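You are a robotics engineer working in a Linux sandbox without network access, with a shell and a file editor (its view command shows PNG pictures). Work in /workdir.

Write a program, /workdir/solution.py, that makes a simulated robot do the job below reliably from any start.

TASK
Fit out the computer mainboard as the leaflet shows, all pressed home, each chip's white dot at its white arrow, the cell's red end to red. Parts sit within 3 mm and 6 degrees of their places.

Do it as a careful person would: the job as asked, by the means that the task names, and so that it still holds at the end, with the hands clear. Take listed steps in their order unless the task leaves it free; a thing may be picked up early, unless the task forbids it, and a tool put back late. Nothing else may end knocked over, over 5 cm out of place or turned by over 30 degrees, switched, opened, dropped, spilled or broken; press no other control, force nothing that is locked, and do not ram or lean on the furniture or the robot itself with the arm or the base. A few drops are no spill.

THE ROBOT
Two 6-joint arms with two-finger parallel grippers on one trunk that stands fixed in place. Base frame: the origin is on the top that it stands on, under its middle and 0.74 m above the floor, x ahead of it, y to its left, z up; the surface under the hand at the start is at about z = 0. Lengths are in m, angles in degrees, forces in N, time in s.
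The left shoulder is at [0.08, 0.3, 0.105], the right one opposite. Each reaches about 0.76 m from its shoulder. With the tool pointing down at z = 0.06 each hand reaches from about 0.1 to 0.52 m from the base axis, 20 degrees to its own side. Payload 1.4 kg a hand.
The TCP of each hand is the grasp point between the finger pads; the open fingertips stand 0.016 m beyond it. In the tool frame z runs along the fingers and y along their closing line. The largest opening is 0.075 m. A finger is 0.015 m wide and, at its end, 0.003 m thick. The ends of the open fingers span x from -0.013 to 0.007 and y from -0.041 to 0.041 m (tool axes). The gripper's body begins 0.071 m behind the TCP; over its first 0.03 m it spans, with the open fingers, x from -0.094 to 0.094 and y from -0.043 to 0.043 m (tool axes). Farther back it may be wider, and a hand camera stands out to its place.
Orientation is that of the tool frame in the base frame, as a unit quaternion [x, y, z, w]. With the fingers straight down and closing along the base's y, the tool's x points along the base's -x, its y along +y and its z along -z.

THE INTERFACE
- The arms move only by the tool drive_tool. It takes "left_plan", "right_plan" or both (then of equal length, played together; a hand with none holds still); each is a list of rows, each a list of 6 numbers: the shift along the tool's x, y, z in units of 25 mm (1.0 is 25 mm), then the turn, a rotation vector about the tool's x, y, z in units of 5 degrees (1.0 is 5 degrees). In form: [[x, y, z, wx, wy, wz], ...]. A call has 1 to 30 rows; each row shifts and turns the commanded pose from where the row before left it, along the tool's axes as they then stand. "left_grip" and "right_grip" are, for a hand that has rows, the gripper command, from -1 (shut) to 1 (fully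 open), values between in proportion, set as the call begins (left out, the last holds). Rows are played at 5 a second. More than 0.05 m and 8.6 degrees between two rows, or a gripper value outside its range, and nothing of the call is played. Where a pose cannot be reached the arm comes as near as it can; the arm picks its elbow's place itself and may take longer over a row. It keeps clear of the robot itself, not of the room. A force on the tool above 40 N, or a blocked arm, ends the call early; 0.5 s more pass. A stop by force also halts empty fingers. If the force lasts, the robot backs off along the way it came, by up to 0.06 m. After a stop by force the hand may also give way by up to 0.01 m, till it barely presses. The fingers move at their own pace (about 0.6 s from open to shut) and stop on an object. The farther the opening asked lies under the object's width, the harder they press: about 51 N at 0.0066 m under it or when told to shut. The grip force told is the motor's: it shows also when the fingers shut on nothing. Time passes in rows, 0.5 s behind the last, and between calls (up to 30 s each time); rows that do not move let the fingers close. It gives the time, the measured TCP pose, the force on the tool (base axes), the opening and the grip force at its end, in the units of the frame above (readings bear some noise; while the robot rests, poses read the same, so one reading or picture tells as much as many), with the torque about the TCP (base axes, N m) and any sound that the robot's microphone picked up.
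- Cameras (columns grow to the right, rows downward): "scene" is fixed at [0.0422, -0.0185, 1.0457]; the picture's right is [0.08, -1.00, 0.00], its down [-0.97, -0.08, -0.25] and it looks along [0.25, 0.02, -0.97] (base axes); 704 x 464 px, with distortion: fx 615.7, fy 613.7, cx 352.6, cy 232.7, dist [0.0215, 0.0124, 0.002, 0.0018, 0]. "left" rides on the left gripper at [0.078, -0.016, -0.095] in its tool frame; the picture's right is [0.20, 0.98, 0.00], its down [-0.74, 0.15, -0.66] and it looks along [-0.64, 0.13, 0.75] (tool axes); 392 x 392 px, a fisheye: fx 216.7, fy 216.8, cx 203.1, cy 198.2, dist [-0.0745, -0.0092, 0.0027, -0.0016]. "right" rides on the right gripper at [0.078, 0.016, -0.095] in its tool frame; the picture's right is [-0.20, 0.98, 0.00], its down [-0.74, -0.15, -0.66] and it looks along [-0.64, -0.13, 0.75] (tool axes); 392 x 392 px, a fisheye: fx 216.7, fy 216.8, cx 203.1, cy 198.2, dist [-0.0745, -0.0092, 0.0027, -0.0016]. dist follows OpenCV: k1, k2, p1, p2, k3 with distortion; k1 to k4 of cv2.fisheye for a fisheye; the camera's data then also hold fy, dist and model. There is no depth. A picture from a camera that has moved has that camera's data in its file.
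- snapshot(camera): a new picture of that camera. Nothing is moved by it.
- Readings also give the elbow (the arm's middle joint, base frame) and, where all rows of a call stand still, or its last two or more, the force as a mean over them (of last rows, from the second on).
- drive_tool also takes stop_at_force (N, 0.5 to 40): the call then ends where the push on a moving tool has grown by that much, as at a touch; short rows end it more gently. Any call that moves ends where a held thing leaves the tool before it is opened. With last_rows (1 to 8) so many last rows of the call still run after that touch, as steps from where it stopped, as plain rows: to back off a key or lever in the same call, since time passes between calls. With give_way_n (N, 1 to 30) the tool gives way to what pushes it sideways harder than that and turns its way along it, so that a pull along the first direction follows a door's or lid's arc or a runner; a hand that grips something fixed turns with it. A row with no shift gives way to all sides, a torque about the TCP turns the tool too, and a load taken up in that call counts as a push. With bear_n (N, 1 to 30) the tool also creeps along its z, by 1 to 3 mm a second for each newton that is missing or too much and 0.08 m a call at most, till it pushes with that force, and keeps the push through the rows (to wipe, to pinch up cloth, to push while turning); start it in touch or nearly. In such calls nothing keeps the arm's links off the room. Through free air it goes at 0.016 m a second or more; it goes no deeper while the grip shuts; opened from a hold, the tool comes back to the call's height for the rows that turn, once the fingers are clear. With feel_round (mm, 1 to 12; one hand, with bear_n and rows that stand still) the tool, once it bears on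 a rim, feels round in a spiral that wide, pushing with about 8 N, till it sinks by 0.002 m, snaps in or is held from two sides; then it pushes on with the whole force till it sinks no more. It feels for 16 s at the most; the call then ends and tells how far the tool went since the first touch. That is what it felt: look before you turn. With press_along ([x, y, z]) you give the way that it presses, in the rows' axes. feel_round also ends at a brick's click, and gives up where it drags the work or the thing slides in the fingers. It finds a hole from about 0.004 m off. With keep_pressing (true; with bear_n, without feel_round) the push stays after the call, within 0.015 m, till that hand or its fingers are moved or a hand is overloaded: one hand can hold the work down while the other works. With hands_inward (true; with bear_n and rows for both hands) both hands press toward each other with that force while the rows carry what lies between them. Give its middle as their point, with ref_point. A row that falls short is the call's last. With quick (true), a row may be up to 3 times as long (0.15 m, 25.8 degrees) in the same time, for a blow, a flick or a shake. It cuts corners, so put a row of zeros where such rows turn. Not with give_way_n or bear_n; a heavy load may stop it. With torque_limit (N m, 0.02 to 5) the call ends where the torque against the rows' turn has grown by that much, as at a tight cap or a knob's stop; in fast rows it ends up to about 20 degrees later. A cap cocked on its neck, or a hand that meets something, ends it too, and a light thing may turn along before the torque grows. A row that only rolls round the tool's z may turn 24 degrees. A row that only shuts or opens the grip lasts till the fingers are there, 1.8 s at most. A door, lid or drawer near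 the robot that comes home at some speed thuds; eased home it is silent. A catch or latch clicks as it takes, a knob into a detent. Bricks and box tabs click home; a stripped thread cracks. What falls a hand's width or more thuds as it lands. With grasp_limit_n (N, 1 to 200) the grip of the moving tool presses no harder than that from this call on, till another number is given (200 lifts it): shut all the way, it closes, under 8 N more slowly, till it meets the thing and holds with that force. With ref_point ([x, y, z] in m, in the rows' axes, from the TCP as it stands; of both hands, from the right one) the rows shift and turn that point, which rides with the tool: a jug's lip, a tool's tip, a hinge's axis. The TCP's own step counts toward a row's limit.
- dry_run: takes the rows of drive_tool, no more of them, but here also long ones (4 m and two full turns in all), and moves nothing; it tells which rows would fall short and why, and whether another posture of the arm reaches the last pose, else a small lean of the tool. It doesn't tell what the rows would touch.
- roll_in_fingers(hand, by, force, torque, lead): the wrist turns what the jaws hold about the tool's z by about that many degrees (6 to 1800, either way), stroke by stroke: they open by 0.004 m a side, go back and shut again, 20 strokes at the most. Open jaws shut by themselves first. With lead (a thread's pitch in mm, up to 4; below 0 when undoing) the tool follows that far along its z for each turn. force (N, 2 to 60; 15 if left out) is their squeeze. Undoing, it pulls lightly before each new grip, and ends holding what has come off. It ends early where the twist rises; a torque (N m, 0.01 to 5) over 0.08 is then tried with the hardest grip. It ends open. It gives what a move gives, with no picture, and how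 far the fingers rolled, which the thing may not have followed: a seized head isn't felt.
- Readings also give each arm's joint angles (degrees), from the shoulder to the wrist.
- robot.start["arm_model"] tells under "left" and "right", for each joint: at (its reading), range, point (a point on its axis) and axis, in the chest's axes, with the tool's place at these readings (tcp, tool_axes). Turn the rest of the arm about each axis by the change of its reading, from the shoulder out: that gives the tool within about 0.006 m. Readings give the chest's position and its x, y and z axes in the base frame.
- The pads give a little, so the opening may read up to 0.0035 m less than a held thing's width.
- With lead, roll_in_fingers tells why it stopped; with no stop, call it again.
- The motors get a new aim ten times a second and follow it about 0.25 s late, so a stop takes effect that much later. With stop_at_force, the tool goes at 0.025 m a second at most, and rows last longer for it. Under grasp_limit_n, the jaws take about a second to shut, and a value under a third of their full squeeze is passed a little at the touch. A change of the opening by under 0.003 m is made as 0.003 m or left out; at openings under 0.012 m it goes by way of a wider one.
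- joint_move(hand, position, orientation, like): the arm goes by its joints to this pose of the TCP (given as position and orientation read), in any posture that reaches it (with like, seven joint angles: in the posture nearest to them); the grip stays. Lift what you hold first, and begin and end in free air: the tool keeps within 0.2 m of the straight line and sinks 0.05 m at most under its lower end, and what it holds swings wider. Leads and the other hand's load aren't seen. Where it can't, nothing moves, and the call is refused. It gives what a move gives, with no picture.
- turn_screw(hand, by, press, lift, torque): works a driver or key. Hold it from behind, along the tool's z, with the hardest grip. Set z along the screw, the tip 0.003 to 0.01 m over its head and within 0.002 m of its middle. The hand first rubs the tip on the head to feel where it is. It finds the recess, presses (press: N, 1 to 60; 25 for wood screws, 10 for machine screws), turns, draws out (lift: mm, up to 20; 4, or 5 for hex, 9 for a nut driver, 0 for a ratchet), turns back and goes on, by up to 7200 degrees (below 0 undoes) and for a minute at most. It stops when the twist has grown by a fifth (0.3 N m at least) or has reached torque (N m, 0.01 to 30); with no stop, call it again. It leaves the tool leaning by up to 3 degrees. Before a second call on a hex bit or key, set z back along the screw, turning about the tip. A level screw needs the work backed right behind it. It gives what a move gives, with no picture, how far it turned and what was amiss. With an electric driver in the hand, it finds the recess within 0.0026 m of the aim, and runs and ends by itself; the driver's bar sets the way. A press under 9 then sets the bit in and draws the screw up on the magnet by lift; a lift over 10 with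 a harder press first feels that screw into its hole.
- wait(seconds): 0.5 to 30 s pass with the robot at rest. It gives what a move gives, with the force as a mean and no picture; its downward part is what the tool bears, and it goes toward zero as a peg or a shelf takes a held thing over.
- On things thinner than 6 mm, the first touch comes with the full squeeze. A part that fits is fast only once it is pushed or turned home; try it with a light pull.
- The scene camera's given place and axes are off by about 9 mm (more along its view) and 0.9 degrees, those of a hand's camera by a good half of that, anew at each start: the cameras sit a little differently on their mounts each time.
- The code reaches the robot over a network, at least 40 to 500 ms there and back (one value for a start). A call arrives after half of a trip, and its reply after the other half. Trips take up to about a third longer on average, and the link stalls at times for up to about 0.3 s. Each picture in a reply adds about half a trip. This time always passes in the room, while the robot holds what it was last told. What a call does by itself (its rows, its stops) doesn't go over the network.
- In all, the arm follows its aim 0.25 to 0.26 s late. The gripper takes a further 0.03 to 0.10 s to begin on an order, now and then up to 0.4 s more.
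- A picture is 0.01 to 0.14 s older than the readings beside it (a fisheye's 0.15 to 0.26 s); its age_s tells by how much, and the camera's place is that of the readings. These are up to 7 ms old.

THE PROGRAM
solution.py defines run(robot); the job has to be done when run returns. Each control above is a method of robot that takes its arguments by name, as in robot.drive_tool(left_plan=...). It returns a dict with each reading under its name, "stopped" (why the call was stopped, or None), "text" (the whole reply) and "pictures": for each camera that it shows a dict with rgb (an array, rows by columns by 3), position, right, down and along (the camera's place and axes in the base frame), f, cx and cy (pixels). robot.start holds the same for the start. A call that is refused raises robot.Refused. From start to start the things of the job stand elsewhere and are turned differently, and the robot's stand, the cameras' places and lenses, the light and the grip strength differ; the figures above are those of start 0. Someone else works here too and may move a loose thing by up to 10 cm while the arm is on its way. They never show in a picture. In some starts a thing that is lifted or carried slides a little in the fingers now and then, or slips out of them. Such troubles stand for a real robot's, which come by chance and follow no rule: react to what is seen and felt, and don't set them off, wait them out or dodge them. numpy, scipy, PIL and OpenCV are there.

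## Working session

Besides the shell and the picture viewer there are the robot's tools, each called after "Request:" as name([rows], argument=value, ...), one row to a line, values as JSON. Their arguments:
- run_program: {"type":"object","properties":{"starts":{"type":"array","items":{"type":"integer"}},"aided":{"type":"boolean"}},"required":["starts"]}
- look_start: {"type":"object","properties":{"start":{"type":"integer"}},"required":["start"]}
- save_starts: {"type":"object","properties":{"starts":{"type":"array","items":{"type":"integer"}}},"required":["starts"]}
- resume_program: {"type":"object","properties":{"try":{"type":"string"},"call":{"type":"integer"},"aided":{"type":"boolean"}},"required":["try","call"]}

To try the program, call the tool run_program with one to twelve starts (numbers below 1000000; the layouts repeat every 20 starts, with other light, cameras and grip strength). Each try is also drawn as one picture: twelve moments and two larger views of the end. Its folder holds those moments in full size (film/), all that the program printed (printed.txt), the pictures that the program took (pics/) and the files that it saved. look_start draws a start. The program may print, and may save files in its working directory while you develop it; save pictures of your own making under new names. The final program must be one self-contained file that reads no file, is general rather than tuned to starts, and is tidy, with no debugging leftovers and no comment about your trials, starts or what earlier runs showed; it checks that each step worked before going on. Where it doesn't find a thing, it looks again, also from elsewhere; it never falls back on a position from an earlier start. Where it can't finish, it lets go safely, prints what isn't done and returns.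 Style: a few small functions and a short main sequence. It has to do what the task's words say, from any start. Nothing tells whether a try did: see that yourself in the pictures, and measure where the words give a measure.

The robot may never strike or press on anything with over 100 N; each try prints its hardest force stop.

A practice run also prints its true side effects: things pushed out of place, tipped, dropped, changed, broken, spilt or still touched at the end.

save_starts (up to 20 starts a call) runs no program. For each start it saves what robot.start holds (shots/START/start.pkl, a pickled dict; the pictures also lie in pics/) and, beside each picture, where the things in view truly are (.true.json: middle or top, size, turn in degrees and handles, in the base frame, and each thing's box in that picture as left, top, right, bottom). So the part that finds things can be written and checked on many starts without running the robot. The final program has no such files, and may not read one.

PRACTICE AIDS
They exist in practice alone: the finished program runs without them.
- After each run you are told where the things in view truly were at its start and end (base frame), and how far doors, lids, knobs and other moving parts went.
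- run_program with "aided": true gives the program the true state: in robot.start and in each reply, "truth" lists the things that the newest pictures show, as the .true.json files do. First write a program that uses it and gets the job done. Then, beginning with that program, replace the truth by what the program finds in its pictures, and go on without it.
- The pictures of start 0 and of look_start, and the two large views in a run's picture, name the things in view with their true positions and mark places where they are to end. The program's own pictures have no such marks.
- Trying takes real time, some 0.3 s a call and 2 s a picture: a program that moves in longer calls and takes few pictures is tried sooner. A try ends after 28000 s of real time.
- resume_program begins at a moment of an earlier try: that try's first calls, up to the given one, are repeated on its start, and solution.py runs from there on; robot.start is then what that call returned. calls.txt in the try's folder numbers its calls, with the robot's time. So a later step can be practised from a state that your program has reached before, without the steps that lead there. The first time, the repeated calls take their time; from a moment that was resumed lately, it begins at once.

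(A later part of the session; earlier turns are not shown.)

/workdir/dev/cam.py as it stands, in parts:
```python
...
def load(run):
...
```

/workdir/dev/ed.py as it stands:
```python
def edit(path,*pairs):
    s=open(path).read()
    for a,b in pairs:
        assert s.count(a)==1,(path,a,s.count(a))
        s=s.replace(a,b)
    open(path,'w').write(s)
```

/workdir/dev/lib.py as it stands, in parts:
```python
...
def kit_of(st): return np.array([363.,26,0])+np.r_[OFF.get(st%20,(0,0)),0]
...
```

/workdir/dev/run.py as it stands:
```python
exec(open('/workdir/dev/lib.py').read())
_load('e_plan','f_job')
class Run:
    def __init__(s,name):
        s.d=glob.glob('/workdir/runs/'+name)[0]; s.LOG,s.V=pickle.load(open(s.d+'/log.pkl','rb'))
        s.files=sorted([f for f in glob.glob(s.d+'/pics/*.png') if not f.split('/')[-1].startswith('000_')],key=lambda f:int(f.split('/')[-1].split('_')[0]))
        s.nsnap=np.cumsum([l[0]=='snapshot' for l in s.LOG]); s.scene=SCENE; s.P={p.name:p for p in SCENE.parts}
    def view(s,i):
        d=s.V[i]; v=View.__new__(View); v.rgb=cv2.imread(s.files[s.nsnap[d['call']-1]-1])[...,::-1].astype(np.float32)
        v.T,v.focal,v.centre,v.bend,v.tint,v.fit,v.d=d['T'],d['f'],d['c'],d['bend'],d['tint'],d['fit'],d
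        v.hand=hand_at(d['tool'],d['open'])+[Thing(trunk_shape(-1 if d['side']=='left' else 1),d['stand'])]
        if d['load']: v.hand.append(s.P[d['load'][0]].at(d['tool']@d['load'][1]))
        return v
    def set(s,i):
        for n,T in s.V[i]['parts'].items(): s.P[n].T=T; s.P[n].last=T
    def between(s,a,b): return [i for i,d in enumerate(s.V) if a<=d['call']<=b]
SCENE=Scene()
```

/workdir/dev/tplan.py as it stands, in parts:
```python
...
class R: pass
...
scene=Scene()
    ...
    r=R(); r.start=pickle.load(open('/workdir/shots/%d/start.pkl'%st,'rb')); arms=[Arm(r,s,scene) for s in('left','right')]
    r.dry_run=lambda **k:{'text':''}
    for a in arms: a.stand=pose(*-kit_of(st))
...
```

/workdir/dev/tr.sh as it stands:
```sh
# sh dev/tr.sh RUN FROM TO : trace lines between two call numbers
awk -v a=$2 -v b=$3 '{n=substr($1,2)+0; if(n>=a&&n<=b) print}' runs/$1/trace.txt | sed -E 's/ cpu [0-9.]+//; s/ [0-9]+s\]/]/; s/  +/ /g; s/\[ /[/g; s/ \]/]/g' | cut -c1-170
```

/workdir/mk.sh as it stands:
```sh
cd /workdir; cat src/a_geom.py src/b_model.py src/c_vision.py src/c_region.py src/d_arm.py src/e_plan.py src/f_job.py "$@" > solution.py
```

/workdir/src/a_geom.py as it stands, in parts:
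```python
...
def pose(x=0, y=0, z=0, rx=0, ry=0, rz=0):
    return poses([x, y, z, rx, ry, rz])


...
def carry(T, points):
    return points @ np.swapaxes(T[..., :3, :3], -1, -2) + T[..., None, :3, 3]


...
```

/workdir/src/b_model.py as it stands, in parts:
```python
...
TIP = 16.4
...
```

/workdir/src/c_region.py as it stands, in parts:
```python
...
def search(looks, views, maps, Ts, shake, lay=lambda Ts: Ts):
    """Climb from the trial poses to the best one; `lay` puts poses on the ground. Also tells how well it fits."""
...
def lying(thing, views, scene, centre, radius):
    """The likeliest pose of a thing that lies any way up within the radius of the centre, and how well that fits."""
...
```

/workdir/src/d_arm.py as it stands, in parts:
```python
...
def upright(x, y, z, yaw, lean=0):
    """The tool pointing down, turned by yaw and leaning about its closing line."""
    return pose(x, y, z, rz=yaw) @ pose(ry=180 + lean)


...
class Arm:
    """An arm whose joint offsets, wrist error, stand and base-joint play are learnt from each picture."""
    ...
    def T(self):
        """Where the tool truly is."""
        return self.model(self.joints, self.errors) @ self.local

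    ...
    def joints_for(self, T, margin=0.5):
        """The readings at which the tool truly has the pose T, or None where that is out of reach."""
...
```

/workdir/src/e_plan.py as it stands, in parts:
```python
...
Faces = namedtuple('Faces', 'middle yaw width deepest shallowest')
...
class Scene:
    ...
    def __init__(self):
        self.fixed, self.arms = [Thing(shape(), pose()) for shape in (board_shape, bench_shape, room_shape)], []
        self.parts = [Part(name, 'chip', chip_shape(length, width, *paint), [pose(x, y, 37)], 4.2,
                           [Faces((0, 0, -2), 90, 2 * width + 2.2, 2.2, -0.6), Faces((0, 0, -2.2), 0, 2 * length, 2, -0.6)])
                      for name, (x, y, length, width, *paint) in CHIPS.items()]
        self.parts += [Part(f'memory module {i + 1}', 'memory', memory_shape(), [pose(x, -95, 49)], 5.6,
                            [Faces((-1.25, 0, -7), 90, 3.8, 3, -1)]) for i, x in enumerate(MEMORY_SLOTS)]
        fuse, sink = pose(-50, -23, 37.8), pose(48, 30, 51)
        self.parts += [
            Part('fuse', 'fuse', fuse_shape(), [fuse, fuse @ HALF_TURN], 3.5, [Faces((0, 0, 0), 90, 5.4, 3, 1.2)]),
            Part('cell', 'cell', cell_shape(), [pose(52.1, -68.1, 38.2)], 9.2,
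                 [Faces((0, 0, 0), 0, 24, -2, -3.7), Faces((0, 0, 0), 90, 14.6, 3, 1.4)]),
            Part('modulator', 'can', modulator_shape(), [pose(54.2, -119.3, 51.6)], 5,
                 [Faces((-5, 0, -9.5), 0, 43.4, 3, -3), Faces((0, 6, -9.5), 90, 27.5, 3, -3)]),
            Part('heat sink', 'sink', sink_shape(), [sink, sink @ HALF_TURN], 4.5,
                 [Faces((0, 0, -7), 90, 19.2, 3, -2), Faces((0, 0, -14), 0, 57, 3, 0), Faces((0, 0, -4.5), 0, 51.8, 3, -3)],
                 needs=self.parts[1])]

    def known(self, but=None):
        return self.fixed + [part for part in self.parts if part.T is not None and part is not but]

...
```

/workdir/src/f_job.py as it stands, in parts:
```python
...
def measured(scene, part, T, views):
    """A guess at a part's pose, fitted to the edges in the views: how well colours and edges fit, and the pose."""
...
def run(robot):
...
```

```bash
cd /workdir && sh mk.sh dev/wrap.py && (timeout 500 python dev/tplan.py 0 1 2 3 4 5 6 7 8 9 > tmp/p1.txt 2>&1 &  timeout 500 python dev/tplan.py 10 11 12 13 14 15 16 17 18 19 > tmp/p2.txt 2>&1; wait); head -3 tmp/p1.txt | cut -c1-900; cat tmp/p1.txt tmp/p2.txt | python -c "
import sys
for l in sys.stdin:
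    p=l.strip().split(' | '); print(l.split()[0],[x for x in p if 'FAIL' in x or '->' in x or '[' in x or any(int(a)>20 for a in __import__('re').findall(r'/(\d+)',x))])
" | cut -c1-420
```

```text
0 procr:l0/0 y90 w16 tip-4.2 | videp:l0/0 y-90 w16 tip-4.2 | clocl:l8/8 y-90 w12 tip-3.8 | systp:l0/0 y90 w16 tip-4.2 | lettp:l0/0 y-90 w16 tip-4.2 | sounp:l0/0 y-90 w16 tip-4.2 | righp:l0/0 y-90 w16 tip-4.2 | leftp:l0/0 y-90 w16 tip-4.2 | memo1:r4/0 y90 w4 tip-10.0 | memo2:r4/0 y90 w4 tip-10.0 | memo3:r4/0 y90 w4 tip-10.0 | memo4:r4/0 y90 w4 tip-10.0 | fusee:r0/0 y90 w5 tip-3.0 | celll:r4/4 y-0 w24 tip2.8 | modur:r9/12 y-0 w43 tip-12.4 | heatk:r25/20 y-0 w52 tip-5.1
1 procr:l0/0 y90 w16 tip-4.2 | videp:l0/0 y-90 w16 tip-4.2 | clocl:l0/0 y-90 w12 tip-4.2 | systp:l0/0 y90 w16 tip-4.2 | lettp:l0/0 y-90 w16 tip-4.2 | sounp:l0/0 y-90 w16 tip-4.2 | righp:l0/0 y-90 w16 tip-4.2 | leftp:l0/0 y90 w16 tip-4.2 | memo1:r4/0 y90 w4 tip-10.0 | memo2:r4/0 y90 w4 tip-10.0 | memo3:r4/0 y90 w4 tip-10.0 | memo4:r4/0 y90 w4 tip-10.0 | fusee:r0/0 y90 w5 tip-3.0 | celll:r0/0 y-0 w24 tip2.4 | modur:r6/0 y-0 w43 tip-12.5 | heatk:r31/28 y-0 w52 tip-7.1
2 procr:l0/0 y-90 w16 tip-4.2 | videp:l16/16 y-90 w16 tip-2.6 | clocl:l28/28 y-90 w12 tip-1.5 | systp:l0/0 y-90 w16 tip-4.2 | lettp:l0/0 y-90 w16 tip-4.2 | sounp:l12/12 y-90 w16 tip-3.4 | righp:l0/0 y-90 w16 tip-4.2 | leftp:l4/4 y-90 w16 tip-4.2 | memo1:r4/0 y90 w4 tip-10.0 | memo2:r4/0 y90 w4 tip-10.0 | memo3:r4/0 y90 w4 tip-10.0 | memo4:r4/0 y90 w4 tip-10.0 | fusee:r0/0 y90 w5 tip-3.0 | celll:r0/0 y-0 w24 tip2.4 | modur:r13/0 y-0 w43 tip-12.5 | heatk:r3/12 y90 w19 tip-9.9
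0 []
1 ['heatk:r31/28 y-0 w52 tip-7.1']
2 ['clocl:l28/28 y-90 w12 tip-1.5']
Traceback []
File []
try: []
~~~~^^^^^^^^ []
File []
File []
File []
File []
return []
keepdims=keepdims, []
File []
return []
~~~~~~~~~~~~^^^^^^^^^^^^^^^^^^^^^^^^^^^^^^^^^^^^^ []
ValueError: []
Traceback []
File []
try: []
~~~~^^^^^^^^ []
File []
File []
File []
File []
return []
keepdims=keepdims, []
File []
return []
~~~~~~~~~~~~^^^^^^^^^^^^^^^^^^^^^^^^^^^^^^^^^^^^^ []
ValueError: []
```

```bash
cd /workdir && sed -i "s/^    r.dry_run=lambda/    scene.arms=arms; r.dry_run=lambda/" dev/tplan.py && (timeout 560 python dev/tplan.py 3 4 5 6 7 8 9 10 11 > tmp/p1.txt 2>&1 &  timeout 560 python dev/tplan.py 12 13 14 15 16 17 18 19 > tmp/p2.txt 2>&1; wait); cat tmp/p1.txt tmp/p2.txt | python -c "
import sys
for l in sys.stdin:
    p=l.strip().split(' | '); print(l.split()[0],[x for x in p if 'FAIL' in x or '->' in x or '[' in x or any(int(a)>20 for a in __import__('re').findall(r'/(\d+)',x))])
" | cut -c1-420
```

```text
3 ['modur:r28/38 y-90 w43 tip-6.9 ->(67 -231 t114) r27/40 y94 w43 tip-10.5 ->(69 -194 t24) r1/0 y-0 w43 tip-12.5']
4 []
5 ['clocl:l28/28 y-90 w12 tip-1.5', 'heatk:r38/40 y97 w57 tip-14.1 ->(-73 -196 t12) r0/0 y90 w19 tip-10.0']
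6 []
7 ['heatk:r6/6 y-79 w52 tip-4.4 ->(97 -189 t90) r38/40 y80 w57 tip-14.1 ->(-36 -185 t12) r20/20 y90 w19 tip-9.8']
8 ['heatk:r2/2 y33 w52 tip-4.4 ->(-113 -182 t90) r42/36 y-100 w57 tip-14.9 ->(55 -196 t12) [2s]r20/20 y90 w19 tip-9.8']
9 []
10 ['celll:FAIL(238s)']
11 ['modur:r19/36 y90 w28 tip-11.6']
12 ['celll:FAIL(237s)', 'heatk:r13/16 y-76 w19 tip-7.6 ->(32 -242 t0) r28/28 y90 w19 tip-9.6']
13 []
14 ['modur:r22/28 y-90 w28 tip-6.9']
15 ['heatk:r28/28 y-0 w52 tip-7.1']
16 []
17 ['modur:r26/40 y3 w43 tip-10.8 ->(5 -328 t24) r1/0 y-0 w43 tip-12.5']
18 []
19 ['modur:r35/36 y103 w43 tip-11.5 ->(41 -199 t12) r0/0 y-0 w43 tip-12.5']
```

```bash
cd /workdir && sh dev/tr.sh 012_start12 545 590 | head -30; cat tmp/t6.py | head -30; python - <<'E'
import sys
sys.argv=sys.argv[:1]
exec(open('/workdir/dev/tplan.py').read())
for st in (10,0):
    r=R(); r.start=pickle.load(open('/workdir/shots/%d/start.pkl'%st,'rb')); arms=[Arm(r,s,scene) for s in('left','right')]
    for a in arms: a.stand=pose(*-kit_of(st))
    print(arms[0].limits.T)
    for p in scene.parts:
        if p.kind in('cell','can','sink'):
            f=p.faces[0]
            for a in arms:
                o=[]
                for lean in (-16,-12,-8,-4,0,4,8):
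                    j=a.joints_for(p.homes[0]@pose(*f.middle)@upright(0,0,0,f.yaw,lean)@pose(z=f.deepest-TIP)); o.append(np.nan if j is None else j[2])
                print(st,p.name,a.side,np.round(o))
E
```

```text
[546] TROUBLE out of the right arm's reach
[546] ===== cell
[548] look 115 r [127. -239. 94.] corr [0.4 -0.4 0.1 -0. -0.1 0.1] fit 0.71 
[550] look 116 r [144. -239. 98.] corr [0.7 0.2 0.4 0. -0.2 -0.1] fit 0.78 
[552] look 117 r [130. -218. 92.] corr [0.2 0.1 -0.7 -0.3 -0.5 -0.] fit 0.58 
[552] lying cell (114.5 -235.6 27.5 yaw 0 tilt 57) q 0.52
[552] inspect True 0.58/88 (114.8 -234.7 25.2 yaw -1 tilt 1)
[552] PLAN cell right from (114.8 -234.7 25.2 yaw -1 tilt 1) to (52.1 -68.1 38.2 yaw -0 tilt 0) w 24 slant 4/4 yaw -0 tip 2.8
[554] look 118 r [110. -230. 79.] corr [-1.1 0.1 0.3 0.4 0.1 0.1] fit 0.59 
[554] recheck [0.8 -0.55 0.38 0.16 -0. 0.17] ['0.59/22', '0.57/24'] q [0.52]
[556] look 119 r [112. -232. 60.] corr [-0.1 0.1 0.2 0. -0. -0.1] fit 0.69 
[556] recheck [-0.1 0.02 0.06 0.4 -0. -0.15] ['0.65/28', '0.64/27'] q [0.55]
[557] settle n=1 [0.22 -0.22 0.47 0.01 -0.2 -0.14]
[558] settle n=1 [0.52 -0.21 -0.13 0.01 -0.2 -0.14]
[560] picked o 23.8
[563] look 120 r [71. -52. 68.] corr [0.2 -2.1 -2.4 0. -0.4 0.2] fit 0.71 
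[563] in hand [-0.24 -0.15 -0.16 0.03 -0.08 -0.07] ['0.66/27', '0.79/33'] o 23.8
[566] settle n=3 [12.31 10.6 1.36 2.69 -3.08 0.08]
[567] look 121 r [65. -56. 73.] corr [1.1 0.9 1.2 -0. -0.1 -0.1] fit 0.76 
[567] in hand [-0.17 -0.05 -0.01 0.01 -0.03 -0.04] ['0.80/36', '0.90/37'] o 23.8
[582] settle n=15 [5.98 6.75 3.36 1.6 -1.68 0.25]
[583] press [-11.78 -7.04 5.65 -1.3 2.21 0.02] F [-1.8 -1.8 -0.7] o 23.8
[584] press [-13.42 -11.21 -7.35 -3.02 3.35 0.24] F [-6.3 -4.9 4.2] o 23.8
[585] press [-13.18 -10.82 -9.28 -2.9 3.36 0.48] F [-3.3 -3. 12.2] o 23.8
[586] press [-12.88 -10.87 -11.82 -3.25 3.57 0.12] F [-3.8 -3.2 19.2] o 23.8
[587] press [-12.7 -10.66 -13.22 -3.25 3.57 0.01] F [-4.8 -3.7 24.1] o 23.8
[588] press [-14.84 -9.25 -5.46 -2.82 3.33 0.] F [-3.5 -3. -1.] o 23.8
[590] TROUBLE top press
exec(open('/workdir/dev/run.py').read())
class Rb: pass
def replay(name,side):
    R=Run(name); st=int(name.split('start')[1]); r=Rb(); r.start=pickle.load(open('shots/%d/start.pkl'%st,'rb'))
    arm=Arm(r,side,SCENE); aim=arm.joints.copy(); T=arm.chain(aim)[0]; out=[]
    for i,l in enumerate(R.LOG):
        if l[0]!='drive_tool': continue
        before=arm.joints.copy(); arm.note(l[2])
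        if side+'_plan' not in l[1]: continue
        old=aim
        for row in l[1][side+'_plan']:
            T=T@poses(np.array(row)*[25,25,25,5,5,5]); a=arm.solve(T,aim); aim=aim if a is None else a
        if l[2]['stopped']: aim=arm.joints.copy(); T=arm.chain(aim)[0]
        out.append((i+1,before,arm.joints.copy(),old,aim.copy(),l[2][side+'_ft_force'][2],len(l[1][side+'_plan'])))
    return out
if __name__=='__main__':
  ims=[]
  for name,side in (('012_start13','left'),('012_start13','right'),('012_start3','left'),('012_start3','right')):
    o=[x for x in replay(name,side) if x[5]<6]
    for j in range(5):
        mv=np.array([x[2][j]-x[1][j] for x in o]); lead=np.array([x[4][j]-x[2][j] for x in o]); k=abs(mv)<2.5
        ims.append(plot([(mv[k],lead[k],COL[0])],330,260,(-2.5,2.5),(-1.5,1.5),'%s %s j%d'%(name[-3:],side[0],j)))
  cv2.imwrite('tmp/m.png',grid(ims,5))
[[-148.  -88.    2.  -88.    2. -118.]
 [ 173.  118.  175.   88.  178.  118.]]
10 cell left [67. 61. 53. 43. nan nan nan]
10 cell right [62. 55. 46. 34. nan nan nan]
10 modulator left [49. 39. nan nan nan nan nan]
10 modulator right [77. 72. 65. 58. 50. nan nan]
10 heat sink left [nan nan 83. 86. 89. 91. 94.]
10 heat sink right [nan nan nan nan nan nan nan]
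[[-148.  -88.    2.  -88.    2. -118.]
 [ 173.  118.  175.   88.  178.  118.]]
0 cell left [49. 38. nan nan nan nan nan]
0 cell right [77. 70. 64. 56. 48. nan nan]
0 modulator left [nan nan nan nan nan nan nan]
0 modulator right [88. 82. 77. 70. 64. 57. 48.]
0 heat sink left [nan nan nan nan nan nan 88.]
0 heat sink right [42. 28. nan nan nan nan nan]
```

```bash
cd /workdir && python - <<'E'
exec(open('dev/ed.py').read())
edit('src/e_plan.py',("Faces((0, 0, 0), 0, 24, -2, -3.7)","Faces((0, 0, 0), 0, 24, -2, -4.5)"))
E
timeout 300 python dev/tplan.py 10 12 | cut -c1-2000 | tr '|' '\n' | grep -E 'cell|modu|heat'
cat > tmp/t8.py <<'E'
exec(open('/workdir/dev/run.py').read())
import re
def brief(T): return '(%.1f %.1f %.1f yaw %.0f tilt %.0f)' % (*T[:3, 3], np.degrees(np.arctan2(-T[0, 1], T[1, 1])), np.degrees(np.arccos(np.clip(T[2, 2], -1, 1))))
for name in sys.argv[1:]:
    R=Run(name); L=open(R.d+'/trace.txt').read().split('\n'); n=0
    for i,l in enumerate(L):
        if ' inspect ' in l:
            ks=[int(m.group(1)) for x in L[max(0,i-9):i] for m in [re.search(r'look (\d+)',x)] if m][-3:]
            lyl=[x for x in L[i-4:i] if 'lying' in x][-1]; nm=re.search(r'lying (.*?) \(',lyl).group(1)
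            if 'False' in l and n>9: continue
            n+=1
            R.set(ks[-1]); p=R.P[nm]; views=[R.view(k) for k in ks]; T=p.T
            for q in SCENE.parts: q.spread=None
            mid=carry(T,p.middle[None])[0]
            f=lying(p,views,SCENE.known(p),mid,30)[0]
            res=[measured(SCENE,p,g,views) for g in (T,f)]
            print(name[-7:],nm[:9],l.split('inspect')[1][:60],'||',' '.join('q%.2f f%.2f %s'%(q,ft,brief(X@pose(*p.middle))) for q,ft,X in res),flush=True)
E
(timeout 280 python tmp/t8.py 012_start0 012_start1 012_start2 012_start3 > tmp/p1.txt 2>&1 & timeout 280 python tmp/t8.py 012_start5 012_start7 012_start12 012_start13 > tmp/p2.txt 2>&1; wait); cat tmp/p1.txt tmp/p2.txt | cut -c1-200
```

```text
 celll:r12/12 y-0 w24 tip3.9 
 modur:r17/0 y90 w28 tip-12.5 
 heatk:l0/0 y-0 w57 tip-17.0
 celll:r12/12 y-0 w24 tip3.9 
 modur:r13/0 y90 w28 tip-12.5 
 heatk:r13/16 y72 w19 tip-7.6 ->(43 -222 t0) r28/28 y90 w19 tip-9.6
_start0 video chi  True 0.73/35 (-10.3 319.5 18.8 yaw -2 tilt 169) || q0.75 f0.48 (-10.4 319.5 19.5 yaw 178 tilt 168) q0.75 f0.43 (-10.3 319.5 19.6 yaw 178 tilt 169)
_start0 video chi  True 0.98/48 (-60.9 211.9 18.0 yaw -137 tilt 178) || q0.63 f0.26 (-63.5 210.1 22.4 yaw 41 tilt 114) q0.73 f0.78 (-60.9 211.9 18.8 yaw 43 tilt 178)
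_start0 system ch  True 0.73/180 (6.7 115.5 34.0 yaw -1 tilt 18) || q-0.29 f0.32 (1.9 115.6 36.1 yaw -1 tilt 1) q0.27 f0.54 (6.7 115.4 33.7 yaw 180 tilt 17)
_start0 memory mo  False 0.09/8  || q-0.72 f0.03 (-16.9 -159.1 43.1 yaw -48 tilt 8) q-0.10 f0.01 (6.3 -122.5 70.6 yaw 39 tilt 115)
_start0 memory mo  False 0.15/13  || q-0.69 f0.04 (34.3 -156.8 42.5 yaw -51 tilt 2) q-0.15 f0.03 (9.1 -120.0 72.5 yaw 8 tilt 116)
_start0 memory mo  False 0.44/102  || q-0.84 f0.06 (-99.5 -226.9 56.9 yaw 108 tilt 98) q-0.50 f0.44 (-83.9 -243.1 37.7 yaw 3 tilt 163)
_start0 memory mo  False 0.21/7  || q-0.82 f0.05 (48.0 161.5 50.0 yaw 57 tilt 16) q-0.26 f0.02 (12.4 124.1 82.2 yaw -61 tilt 94)
_start0 memory mo  False 0.26/11  || q-0.72 f0.03 (34.6 -159.9 43.6 yaw -47 tilt 12) q-0.18 f0.05 (12.4 -116.7 73.4 yaw -19 tilt 102)
_start0 modulator  True 0.68/132 (35.6 -377.8 15.1 yaw -92 tilt 65) || q-0.39 f0.09 (32.6 -369.9 22.6 yaw -90 tilt 18) q0.40 f0.54 (36.1 -378.5 14.7 yaw -94 tilt 60)
_start0 modulator  True 0.90/312 (40.5 -388.1 15.4 yaw -101 tilt 89) || q0.57 f0.39 (40.7 -388.1 15.2 yaw -103 tilt 88) q0.59 f0.42 (40.3 -387.9 15.6 yaw -102 tilt 88)
_start0 modulator  True 0.63/209 (42.3 -222.6 29.5 yaw 136 tilt 94) || q0.20 f0.32 (42.5 -219.8 31.2 yaw 132 tilt 89) q0.52 f0.43 (42.2 -221.3 29.7 yaw 135 tilt 91)
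_start0 modulator  True 0.55/535 (33.7 -198.6 23.4 yaw 110 tilt 16) || q0.58 f0.46 (34.7 -199.4 24.3 yaw 109 tilt 19) q0.60 f0.47 (34.3 -198.2 23.7 yaw 110 tilt 16)
_start1 video chi  True 0.99/316 (49.3 28.7 36.8 yaw 0 tilt 3) || q0.61 f0.98 (49.4 28.7 36.4 yaw 0 tilt 3) q0.61 f0.99 (49.3 28.7 36.5 yaw -180 tilt 3)
_start1 sound chi  True 0.67/32 (72.2 232.2 18.4 yaw -0 tilt 180) || q-0.83 f0.24 (103.4 232.7 24.9 yaw -0 tilt 2) q0.47 f0.36 (72.2 232.2 18.1 yaw 180 tilt 180)
_start1 memory mo  False 0.14/18  || q-0.87 f0.02 (-116.6 -276.6 62.0 yaw -40 tilt 81) q-0.42 f0.04 (-130.2 -268.5 61.4 yaw 88 tilt 88)
_start1 modulator  True 0.52/549 (29.8 -342.8 26.3 yaw 73 tilt 2) || q0.57 f0.48 (30.1 -343.3 25.5 yaw 74 tilt 3) q0.52 f0.50 (29.7 -342.1 27.5 yaw 75 tilt 7)
_start1 heat sink  True 0.97/1156 (166.0 -267.0 15.2 yaw 71 tilt 15) || q0.37 f0.82 (160.3 -268.5 22.7 yaw -109 tilt 16) q0.59 f0.97 (166.0 -267.0 16.1 yaw 71 tilt 15)
_start1 heat sink  True 0.72/106 (20.6 83.1 34.4 yaw -0 tilt 91) || q-0.84 f0.21 (49.7 43.4 131.7 yaw -174 tilt 13) q0.54 f0.72 (20.6 83.1 34.4 yaw -0 tilt 91)
_start1 heat sink  False 0.70/129  || q-0.63 f0.11 (14.5 96.3 54.0 yaw -53 tilt 124) q0.07 f0.70 (19.4 83.4 38.0 yaw -1 tilt 92)
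_start1 heat sink  False 0.78/139  || q0.08 f0.73 (19.8 83.4 38.3 yaw -1 tilt 90) q0.08 f0.78 (18.6 80.7 41.9 yaw 179 tilt 155)
_start1 heat sink  False 0.00/0  || q-0.80 f0.22 (-56.8 90.0 64.0 yaw 59 tilt 106) q-0.06 f0.00 (-38.6 109.1 62.9 yaw 74 tilt 123)
_start1 heat sink  False 0.00/0  || q-0.85 f0.02 (1.6 -143.8 75.3 yaw 43 tilt 107) q-0.08 f0.00 (7.2 -132.0 68.5 yaw -90 tilt 123)
_start2 clock cry  False 0.00/0  || q0.42 f0.71 (-58.5 184.1 18.1 yaw -117 tilt 0) q0.44 f0.09 (-57.8 182.2 19.2 yaw 63 tilt 173)
_start2 clock cry  True 0.46/16 (-108.8 236.2 35.1 yaw -4 tilt 121) || q-0.17 f0.30 (-113.9 240.6 33.8 yaw -1 tilt 7) q0.21 f0.17 (-108.8 236.2 35.3 yaw 176 tilt 121)
_start2 clock cry  False 0.27/6  || q0.32 f0.26 (-108.6 237.5 35.4 yaw 177 tilt 121) q0.25 f0.05 (-111.8 235.0 39.5 yaw 24 tilt 106)
_start2 clock cry  False 0.13/2  || q0.51 f0.10 (-56.9 183.4 18.6 yaw 64 tilt 176) q0.46 f0.11 (-56.1 184.0 19.0 yaw 62 tilt 174)
_start2 clock cry  False 0.10/7  || q0.77 f0.21 (-228.2 461.0 6.9 yaw -91 tilt 37) q0.81 f0.00 (-232.1 462.7 4.8 yaw 105 tilt 8)
_start2 clock cry  False 0.17/1  || q-0.06 f0.01 (95.7 313.5 33.9 yaw 172 tilt 169) q-0.13 f0.10 (100.1 322.4 35.1 yaw 172 tilt 144)
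_start2 clock cry  False 0.33/5  || q-0.34 f0.02 (-72.5 -99.0 38.6 yaw 172 tilt 156) q0.08 f0.01 (-48.1 -126.8 39.1 yaw -178 tilt 165)
_start2 clock cry  False 0.80/4  || q-0.50 f0.00 (93.1 229.3 34.6 yaw -4 tilt 167) q0.11 f0.04 (100.4 235.3 39.1 yaw 178 tilt 128)
_start2 clock cry  False 0.00/0  || q-0.80 f0.02 (-0.4 47.3 38.9 yaw 175 tilt 22) q0.07 f0.00 (35.1 10.3 39.9 yaw 65 tilt 111)
_start2 clock cry  False 0.00/0  || q-0.78 f0.02 (-1.2 -15.2 40.0 yaw 176 tilt 33) q0.00 f0.00 (11.1 1.7 41.4 yaw -33 tilt 126)
_start2 left port  True 0.92/95 (100.1 320.7 24.8 yaw -0 tilt 0) || q0.53 f0.91 (100.1 320.7 24.8 yaw -0 tilt 0) q0.54 f0.92 (100.1 320.7 24.8 yaw -0 tilt 0)
_start2 modulator  True 0.65/687 (-73.3 -363.0 23.9 yaw 50 tilt 18) || q0.55 f0.55 (-72.6 -362.5 23.4 yaw 51 tilt 13) q0.55 f0.55 (-72.8 -362.6 23.6 yaw 51 tilt 14)
_start2 heat sink  True 0.93/1171 (32.1 -384.0 16.6 yaw -3 tilt 14) || q0.61 f0.93 (31.8 -384.0 16.1 yaw -3 tilt 14) q0.60 f0.93 (32.1 -384.0 16.3 yaw -3 tilt 14)
_start2 clock cry  True 0.50/7 (2.4 -5.1 48.2 yaw 62 tilt 115) || q-0.36 f0.27 (-1.9 -6.3 41.0 yaw -4 tilt 4) q0.32 f0.01 (1.2 -5.5 48.0 yaw -118 tilt 116)
_start2 clock cry  True 0.62/13 (-37.1 51.5 39.5 yaw -87 tilt 124) || q-0.58 f0.65 (-46.6 25.9 37.7 yaw -3 tilt 14) q0.16 f0.01 (-37.7 50.8 39.2 yaw -87 tilt 124)
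_start3 left port  True 1.00/141 (99.8 320.2 25.8 yaw 0 tilt 7) || q0.60 f0.99 (100.0 320.3 24.8 yaw -0 tilt 0) q0.62 f1.00 (99.8 320.2 25.5 yaw 0 tilt 7)
_start3 memory mo  False 0.38/79  || q-0.42 f0.32 (-122.4 -264.0 35.3 yaw -176 tilt 165) q-0.64 f0.38 (-121.9 -271.9 32.2 yaw 4 tilt 165)
_start3 memory mo  False 0.50/113  || q-0.89 f0.02 (-106.0 -224.8 52.9 yaw -103 tilt 76) q-0.43 f0.50 (-84.1 -241.5 37.3 yaw 4 tilt 162)
_start3 memory mo  False 0.35/33  || q-0.76 f0.04 (-121.8 -280.0 57.7 yaw 164 tilt 94) q-0.10 f0.20 (-93.1 -263.4 56.2 yaw 83 tilt 88)
_start3 memory mo  False 0.23/17  || q-0.91 f0.09 (-2.2 -301.1 80.4 yaw 2 tilt 110) q-0.58 f0.07 (-40.4 -274.1 80.3 yaw 112 tilt 94)
_start3 memory mo  False 0.19/49  || q-0.80 f0.01 (-119.1 -269.6 59.3 yaw -140 tilt 94) q-0.01 f0.16 (-85.6 -254.8 37.2 yaw 6 tilt 29)
_start3 memory mo  False 0.65/191  || q-0.53 f0.28 (-119.7 -247.9 38.8 yaw -2 tilt 159) q-0.36 f0.65 (-81.9 -266.5 29.4 yaw 1 tilt 167)
_start3 memory mo  False 0.43/89  || q-0.84 f0.02 (-70.7 -274.4 54.7 yaw -98 tilt 114) q-0.12 f0.43 (-43.5 -282.5 28.5 yaw -177 tilt 161)
_start3 memory mo  False 0.60/139  || q-0.87 f0.01 (-102.6 -227.3 51.6 yaw -109 tilt 80) q0.08 f0.60 (-82.2 -255.9 29.3 yaw -180 tilt 162)
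_start3 modulator  True 0.79/249 (87.7 -428.3 12.2 yaw -41 tilt 179) || q0.35 f0.17 (87.3 -428.2 15.5 yaw -40 tilt 177) q0.48 f0.16 (87.1 -428.6 13.2 yaw -41 tilt 177)
_start3 modulator  True 0.50/228 (44.5 -203.7 31.4 yaw -76 tilt 95) || q-0.26 f0.20 (40.6 -200.1 34.9 yaw -77 tilt 114) q0.42 f0.49 (43.3 -204.9 32.4 yaw -76 tilt 92)
_start3 modulator  True 0.40/181 (70.4 -192.8 31.4 yaw 98 tilt 92) || q0.31 f0.55 (71.6 -192.5 31.9 yaw 99 tilt 91) q0.32 f0.55 (71.6 -192.5 31.8 yaw 99 tilt 91)
_start3 modulator  True 0.78/825 (1.5 -326.6 23.7 yaw 77 tilt 18) || q-0.50 f0.23 (1.2 -332.8 26.1 yaw 79 tilt 14) q0.58 f0.48 (2.4 -325.6 23.3 yaw 77 tilt 13)
_start3 heat sink  True 0.92/1131 (-100.0 -352.0 21.0 yaw -15 tilt 5) || q0.56 f0.92 (-99.9 -351.9 20.9 yaw -15 tilt 4) q0.56 f0.92 (-100.0 -352.0 20.8 yaw -15 tilt 5)
_start5 video chi  True 0.63/203 (36.7 32.0 33.8 yaw 0 tilt 20) || q-0.71 f0.23 (47.9 30.8 36.0 yaw -1 tilt 1) q0.49 f0.63 (36.7 32.0 34.3 yaw -180 tilt 20)
_start5 clock cry  True 0.61/50 (-71.1 177.7 18.6 yaw -96 tilt 1) || q-0.02 f0.13 (-65.2 177.4 18.1 yaw -93 tilt 0) q0.47 f0.76 (-71.1 177.7 18.2 yaw -96 tilt 1)
_start5 clock cry  True 0.57/8 (54.4 -30.6 36.7 yaw 177 tilt 171) || q-0.36 f0.03 (47.9 -30.1 32.9 yaw 0 tilt 0) q0.17 f0.02 (54.7 -29.1 36.3 yaw -3 tilt 171)
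_start5 clock cry  True 0.48/12 (121.9 114.5 18.2 yaw -97 tilt 178) || q-0.52 f0.07 (122.8 106.8 23.5 yaw -92 tilt 114) q0.44 f0.10 (121.3 114.2 18.3 yaw -97 tilt 178)
_start5 memory mo  False 0.09/32  || q-0.12 f0.00 (210.8 -234.0 45.1 yaw 82 tilt 110) q0.73 f0.00 (220.0 -240.5 44.4 yaw -95 tilt 159)
_start5 memory mo  False 0.21/23  || q-0.68 f0.10 (-54.1 -164.3 64.7 yaw -84 tilt 59) q-0.32 f0.08 (-62.3 -130.0 73.4 yaw 22 tilt 101)
_start5 memory mo  False 0.10/26  || q-0.14 f0.04 (191.7 -229.2 80.4 yaw 106 tilt 82) q-0.10 f0.00 (221.0 -239.7 43.8 yaw -92 tilt 156)
_start5 memory mo  False 0.06/14  || q-0.52 f0.00 (191.8 -235.3 51.3 yaw -110 tilt 165) q0.30 f0.01 (220.7 -241.0 48.9 yaw -95 tilt 175)
_start5 memory mo  False 0.52/125  || q-0.84 f0.03 (-63.5 -240.9 50.9 yaw -93 tilt 105) q-0.49 f0.52 (-42.9 -243.6 29.3 yaw -1 tilt 167)
_start5 memory mo  False 0.01/3  || q-0.26 f0.00 (217.0 -229.4 44.8 yaw -78 tilt 90) q0.49 f0.03 (218.1 -241.0 47.8 yaw -96 tilt 178)
_start5 modulator  True 0.72/820 (-5.4 -365.1 23.0 yaw -152 tilt 11) || q0.60 f0.51 (-4.8 -364.5 23.8 yaw -151 tilt 18) q0.58 f0.52 (-5.7 -365.1 23.9 yaw -152 tilt 10)
_start5 heat sink  True 0.41/58 (193.1 -237.0 19.5 yaw 78 tilt 156) || q0.42 f0.25 (192.6 -234.3 16.7 yaw -98 tilt 140) q0.58 f0.22 (216.6 -248.2 24.4 yaw 82 tilt 99)
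_start5 heat sink  True 0.75/209 (-175.7 -335.8 8.7 yaw -164 tilt 95) || q0.52 f0.38 (-182.1 -335.8 12.9 yaw -167 tilt 95) q0.49 f0.75 (-175.7 -335.8 11.2 yaw -164 tilt 95)
_start7 system ch  True 0.68/138 (-49.4 187.3 18.4 yaw -81 tilt 1) || q0.44 f0.70 (-49.5 187.0 18.1 yaw -80 tilt 0) q0.44 f0.68 (-49.4 187.3 18.3 yaw -81 tilt 1)
_start7 system ch  False 0.72/177  || q0.10 f0.51 (5.1 115.3 36.0 yaw -2 tilt 2) q0.17 f0.54 (4.7 115.3 34.0 yaw -180 tilt 16)
_start7 system ch  False 0.75/185  || q0.18 f0.51 (4.8 115.1 35.0 yaw -179 tilt 11) q0.18 f0.56 (4.8 115.1 34.3 yaw -179 tilt 15)
_start7 system ch  False 0.36/17  || q-0.45 f0.14 (-108.4 227.4 32.8 yaw 177 tilt 180) q-0.16 f0.10 (-113.4 239.8 43.4 yaw 170 tilt 123)
_start7 system ch  False 0.23/19  || q-0.85 f0.00 (-49.6 109.1 36.9 yaw 179 tilt 171) q-0.33 f0.07 (-6.7 116.8 48.0 yaw 149 tilt 69)
_start7 system ch  False 0.42/27  || q-0.70 f0.05 (-50.9 154.5 50.1 yaw -94 tilt 126) q-0.54 f0.19 (-93.2 137.2 42.2 yaw -0 tilt 98)
_start7 system ch  False 0.55/43  || q-0.15 f0.01 (95.8 318.5 36.0 yaw 175 tilt 155) q-0.35 f0.40 (96.0 322.7 37.9 yaw -2 tilt 89)
_start7 system ch  False 0.08/4  || q-0.78 f0.02 (-50.0 -6.5 35.2 yaw 80 tilt 4) q-0.24 f0.01 (-20.8 -45.6 52.5 yaw 42 tilt 93)
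_start7 system ch  False 0.05/4  || q-0.80 f0.00 (-53.8 360.7 33.3 yaw 145 tilt 113) q-0.52 f0.00 (-37.7 358.9 35.0 yaw 17 tilt 121)
_start7 system ch  False 0.00/0  || q0.24 f0.02 (-230.6 460.2 5.9 yaw -87 tilt 162) q0.77 f0.00 (-278.0 465.7 5.6 yaw 98 tilt 165)
_start7 letters c  True 0.57/89 (-4.7 58.8 34.0 yaw -1 tilt 14) || q0.35 f0.18 (-3.0 57.0 31.9 yaw 0 tilt 0) q0.48 f0.57 (-4.7 58.8 34.2 yaw -1 tilt 14)
_start7 letters c  True 0.68/34 (2.0 58.2 38.6 yaw 1 tilt 170) || q-0.47 f0.05 (-6.3 58.9 34.3 yaw -0 tilt 13) q0.31 f0.39 (2.0 58.2 38.2 yaw 1 tilt 170)
_start7 letters c  True 0.55/26 (2.1 58.4 38.0 yaw -2 tilt 173) || q0.42 f0.33 (2.0 58.6 36.3 yaw -4 tilt 176) q0.42 f0.24 (2.1 58.4 37.1 yaw -2 tilt 173)
_start7 letters c  True 0.80/40 (-111.6 83.4 18.1 yaw -151 tilt 179) || q-0.18 f0.07 (-119.9 78.3 22.1 yaw -153 tilt 114) q0.64 f0.53 (-111.6 83.4 18.3 yaw 29 tilt 179)
start12 memory mo  False 0.34/105  || q-0.21 f0.24 (-120.7 -255.0 27.1 yaw -3 tilt 27) q-0.24 f0.34 (-121.0 -281.9 27.6 yaw -178 tilt 166)
start12 memory mo  False 0.00/0  || q-0.53 f0.00 (193.7 -223.3 45.6 yaw 87 tilt 84) q0.00 f0.00 (202.6 -238.2 294.9 yaw -150 tilt 32)
start12 memory mo  False 0.00/0  || q-0.70 f0.00 (193.6 -267.5 74.3 yaw 155 tilt 116) q0.00 f0.00 (197.1 -266.0 272.5 yaw -8 tilt 89)
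start12 cell  True 0.58/88 (114.8 -234.7 25.2 yaw -1 tilt 1) || q0.44 f0.58 (114.7 -234.5 25.4 yaw -1 tilt 1) q0.45 f0.58 (114.8 -234.7 25.2 yaw -1 tilt 1)
start12 cell  True 0.56/83 (34.1 -74.6 34.3 yaw 1 tilt 2) || q-0.82 f0.00 (51.6 -68.1 39.2 yaw -0 tilt 0) q0.48 f0.56 (34.1 -74.6 35.1 yaw 1 tilt 2)
start12 modulator  True 0.74/829 (-175.3 -128.7 7.9 yaw -77 tilt 13) || q0.67 f0.55 (-174.7 -129.5 7.0 yaw -76 tilt 9) q0.67 f0.56 (-174.7 -129.5 7.0 yaw -76 tilt 9)
start12 modulator  True 0.69/761 (-175.6 -128.8 8.6 yaw -76 tilt 13) || q0.68 f0.53 (-175.1 -129.2 7.4 yaw -77 tilt 10) q0.69 f0.53 (-175.1 -129.5 7.6 yaw -77 tilt 9)
start12 modulator  True 0.71/782 (-175.5 -128.8 8.8 yaw -76 tilt 13) || q0.67 f0.52 (-175.1 -129.3 7.4 yaw -77 tilt 10) q0.67 f0.52 (-175.2 -129.6 7.6 yaw -77 tilt 9)
start12 modulator  True 0.73/817 (-175.7 -128.7 8.7 yaw -76 tilt 14) || q0.68 f0.50 (-175.3 -129.2 10.0 yaw -77 tilt 10) q0.68 f0.50 (-175.3 -129.5 7.8 yaw -77 tilt 9)
start12 modulator  True 0.73/815 (-175.6 -128.6 8.7 yaw -76 tilt 13) || q0.67 f0.51 (-175.2 -129.1 7.4 yaw -77 tilt 10) q0.67 f0.52 (-175.2 -129.4 7.6 yaw -77 tilt 9)
start12 modulator  True 0.74/825 (-181.2 -133.7 8.2 yaw -75 tilt 13) || q0.51 f0.35 (-177.6 -133.6 7.8 yaw -75 tilt 8) q0.68 f0.52 (-180.7 -134.5 7.7 yaw -75 tilt 9)
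start12 modulator  True 0.82/355 (33.2 -123.2 44.5 yaw -1 tilt 94) || q-0.79 f0.31 (53.9 -120.5 42.4 yaw 1 tilt 11) q0.48 f0.48 (33.2 -123.4 45.2 yaw -1 tilt 93)
start12 heat sink  True 0.95/906 (-4.6 -381.2 14.6 yaw -42 tilt 16) || q-0.67 f0.14 (11.1 -369.1 41.5 yaw -46 tilt 107) q0.67 f0.95 (-4.6 -381.2 16.5 yaw -42 tilt 16)
start12 heat sink  True 0.92/1117 (-4.6 -380.4 15.6 yaw -42 tilt 17) || q0.61 f0.93 (-4.6 -380.4 16.6 yaw -43 tilt 17) q0.61 f0.92 (-4.6 -380.4 16.8 yaw -42 tilt 17)
start12 modulator  True 0.66/671 (58.6 -239.1 23.0 yaw -76 tilt 17) || q-0.49 f0.20 (56.9 -234.9 26.5 yaw -76 tilt 24) q0.62 f0.52 (58.8 -239.4 23.7 yaw -76 tilt 16)
start13 modulator  True 0.86/848 (-13.8 -384.1 16.7 yaw 38 tilt 22) || q0.59 f0.64 (-14.0 -383.9 16.6 yaw 39 tilt 20) q0.59 f0.65 (-14.0 -383.9 16.6 yaw 38 tilt 19)
start13 modulator  True 0.50/536 (42.1 -206.5 23.9 yaw -87 tilt 16) || q-0.02 f0.33 (41.7 -204.2 26.6 yaw -91 tilt 2) q0.61 f0.59 (42.7 -207.0 23.6 yaw -87 tilt 16)
start13 heat sink  True 0.93/1157 (41.8 -282.2 22.7 yaw 61 tilt 0) || q0.58 f0.91 (41.9 -282.1 23.3 yaw 61 tilt 1) q0.57 f0.93 (41.8 -282.2 23.2 yaw 61 tilt 0)
```

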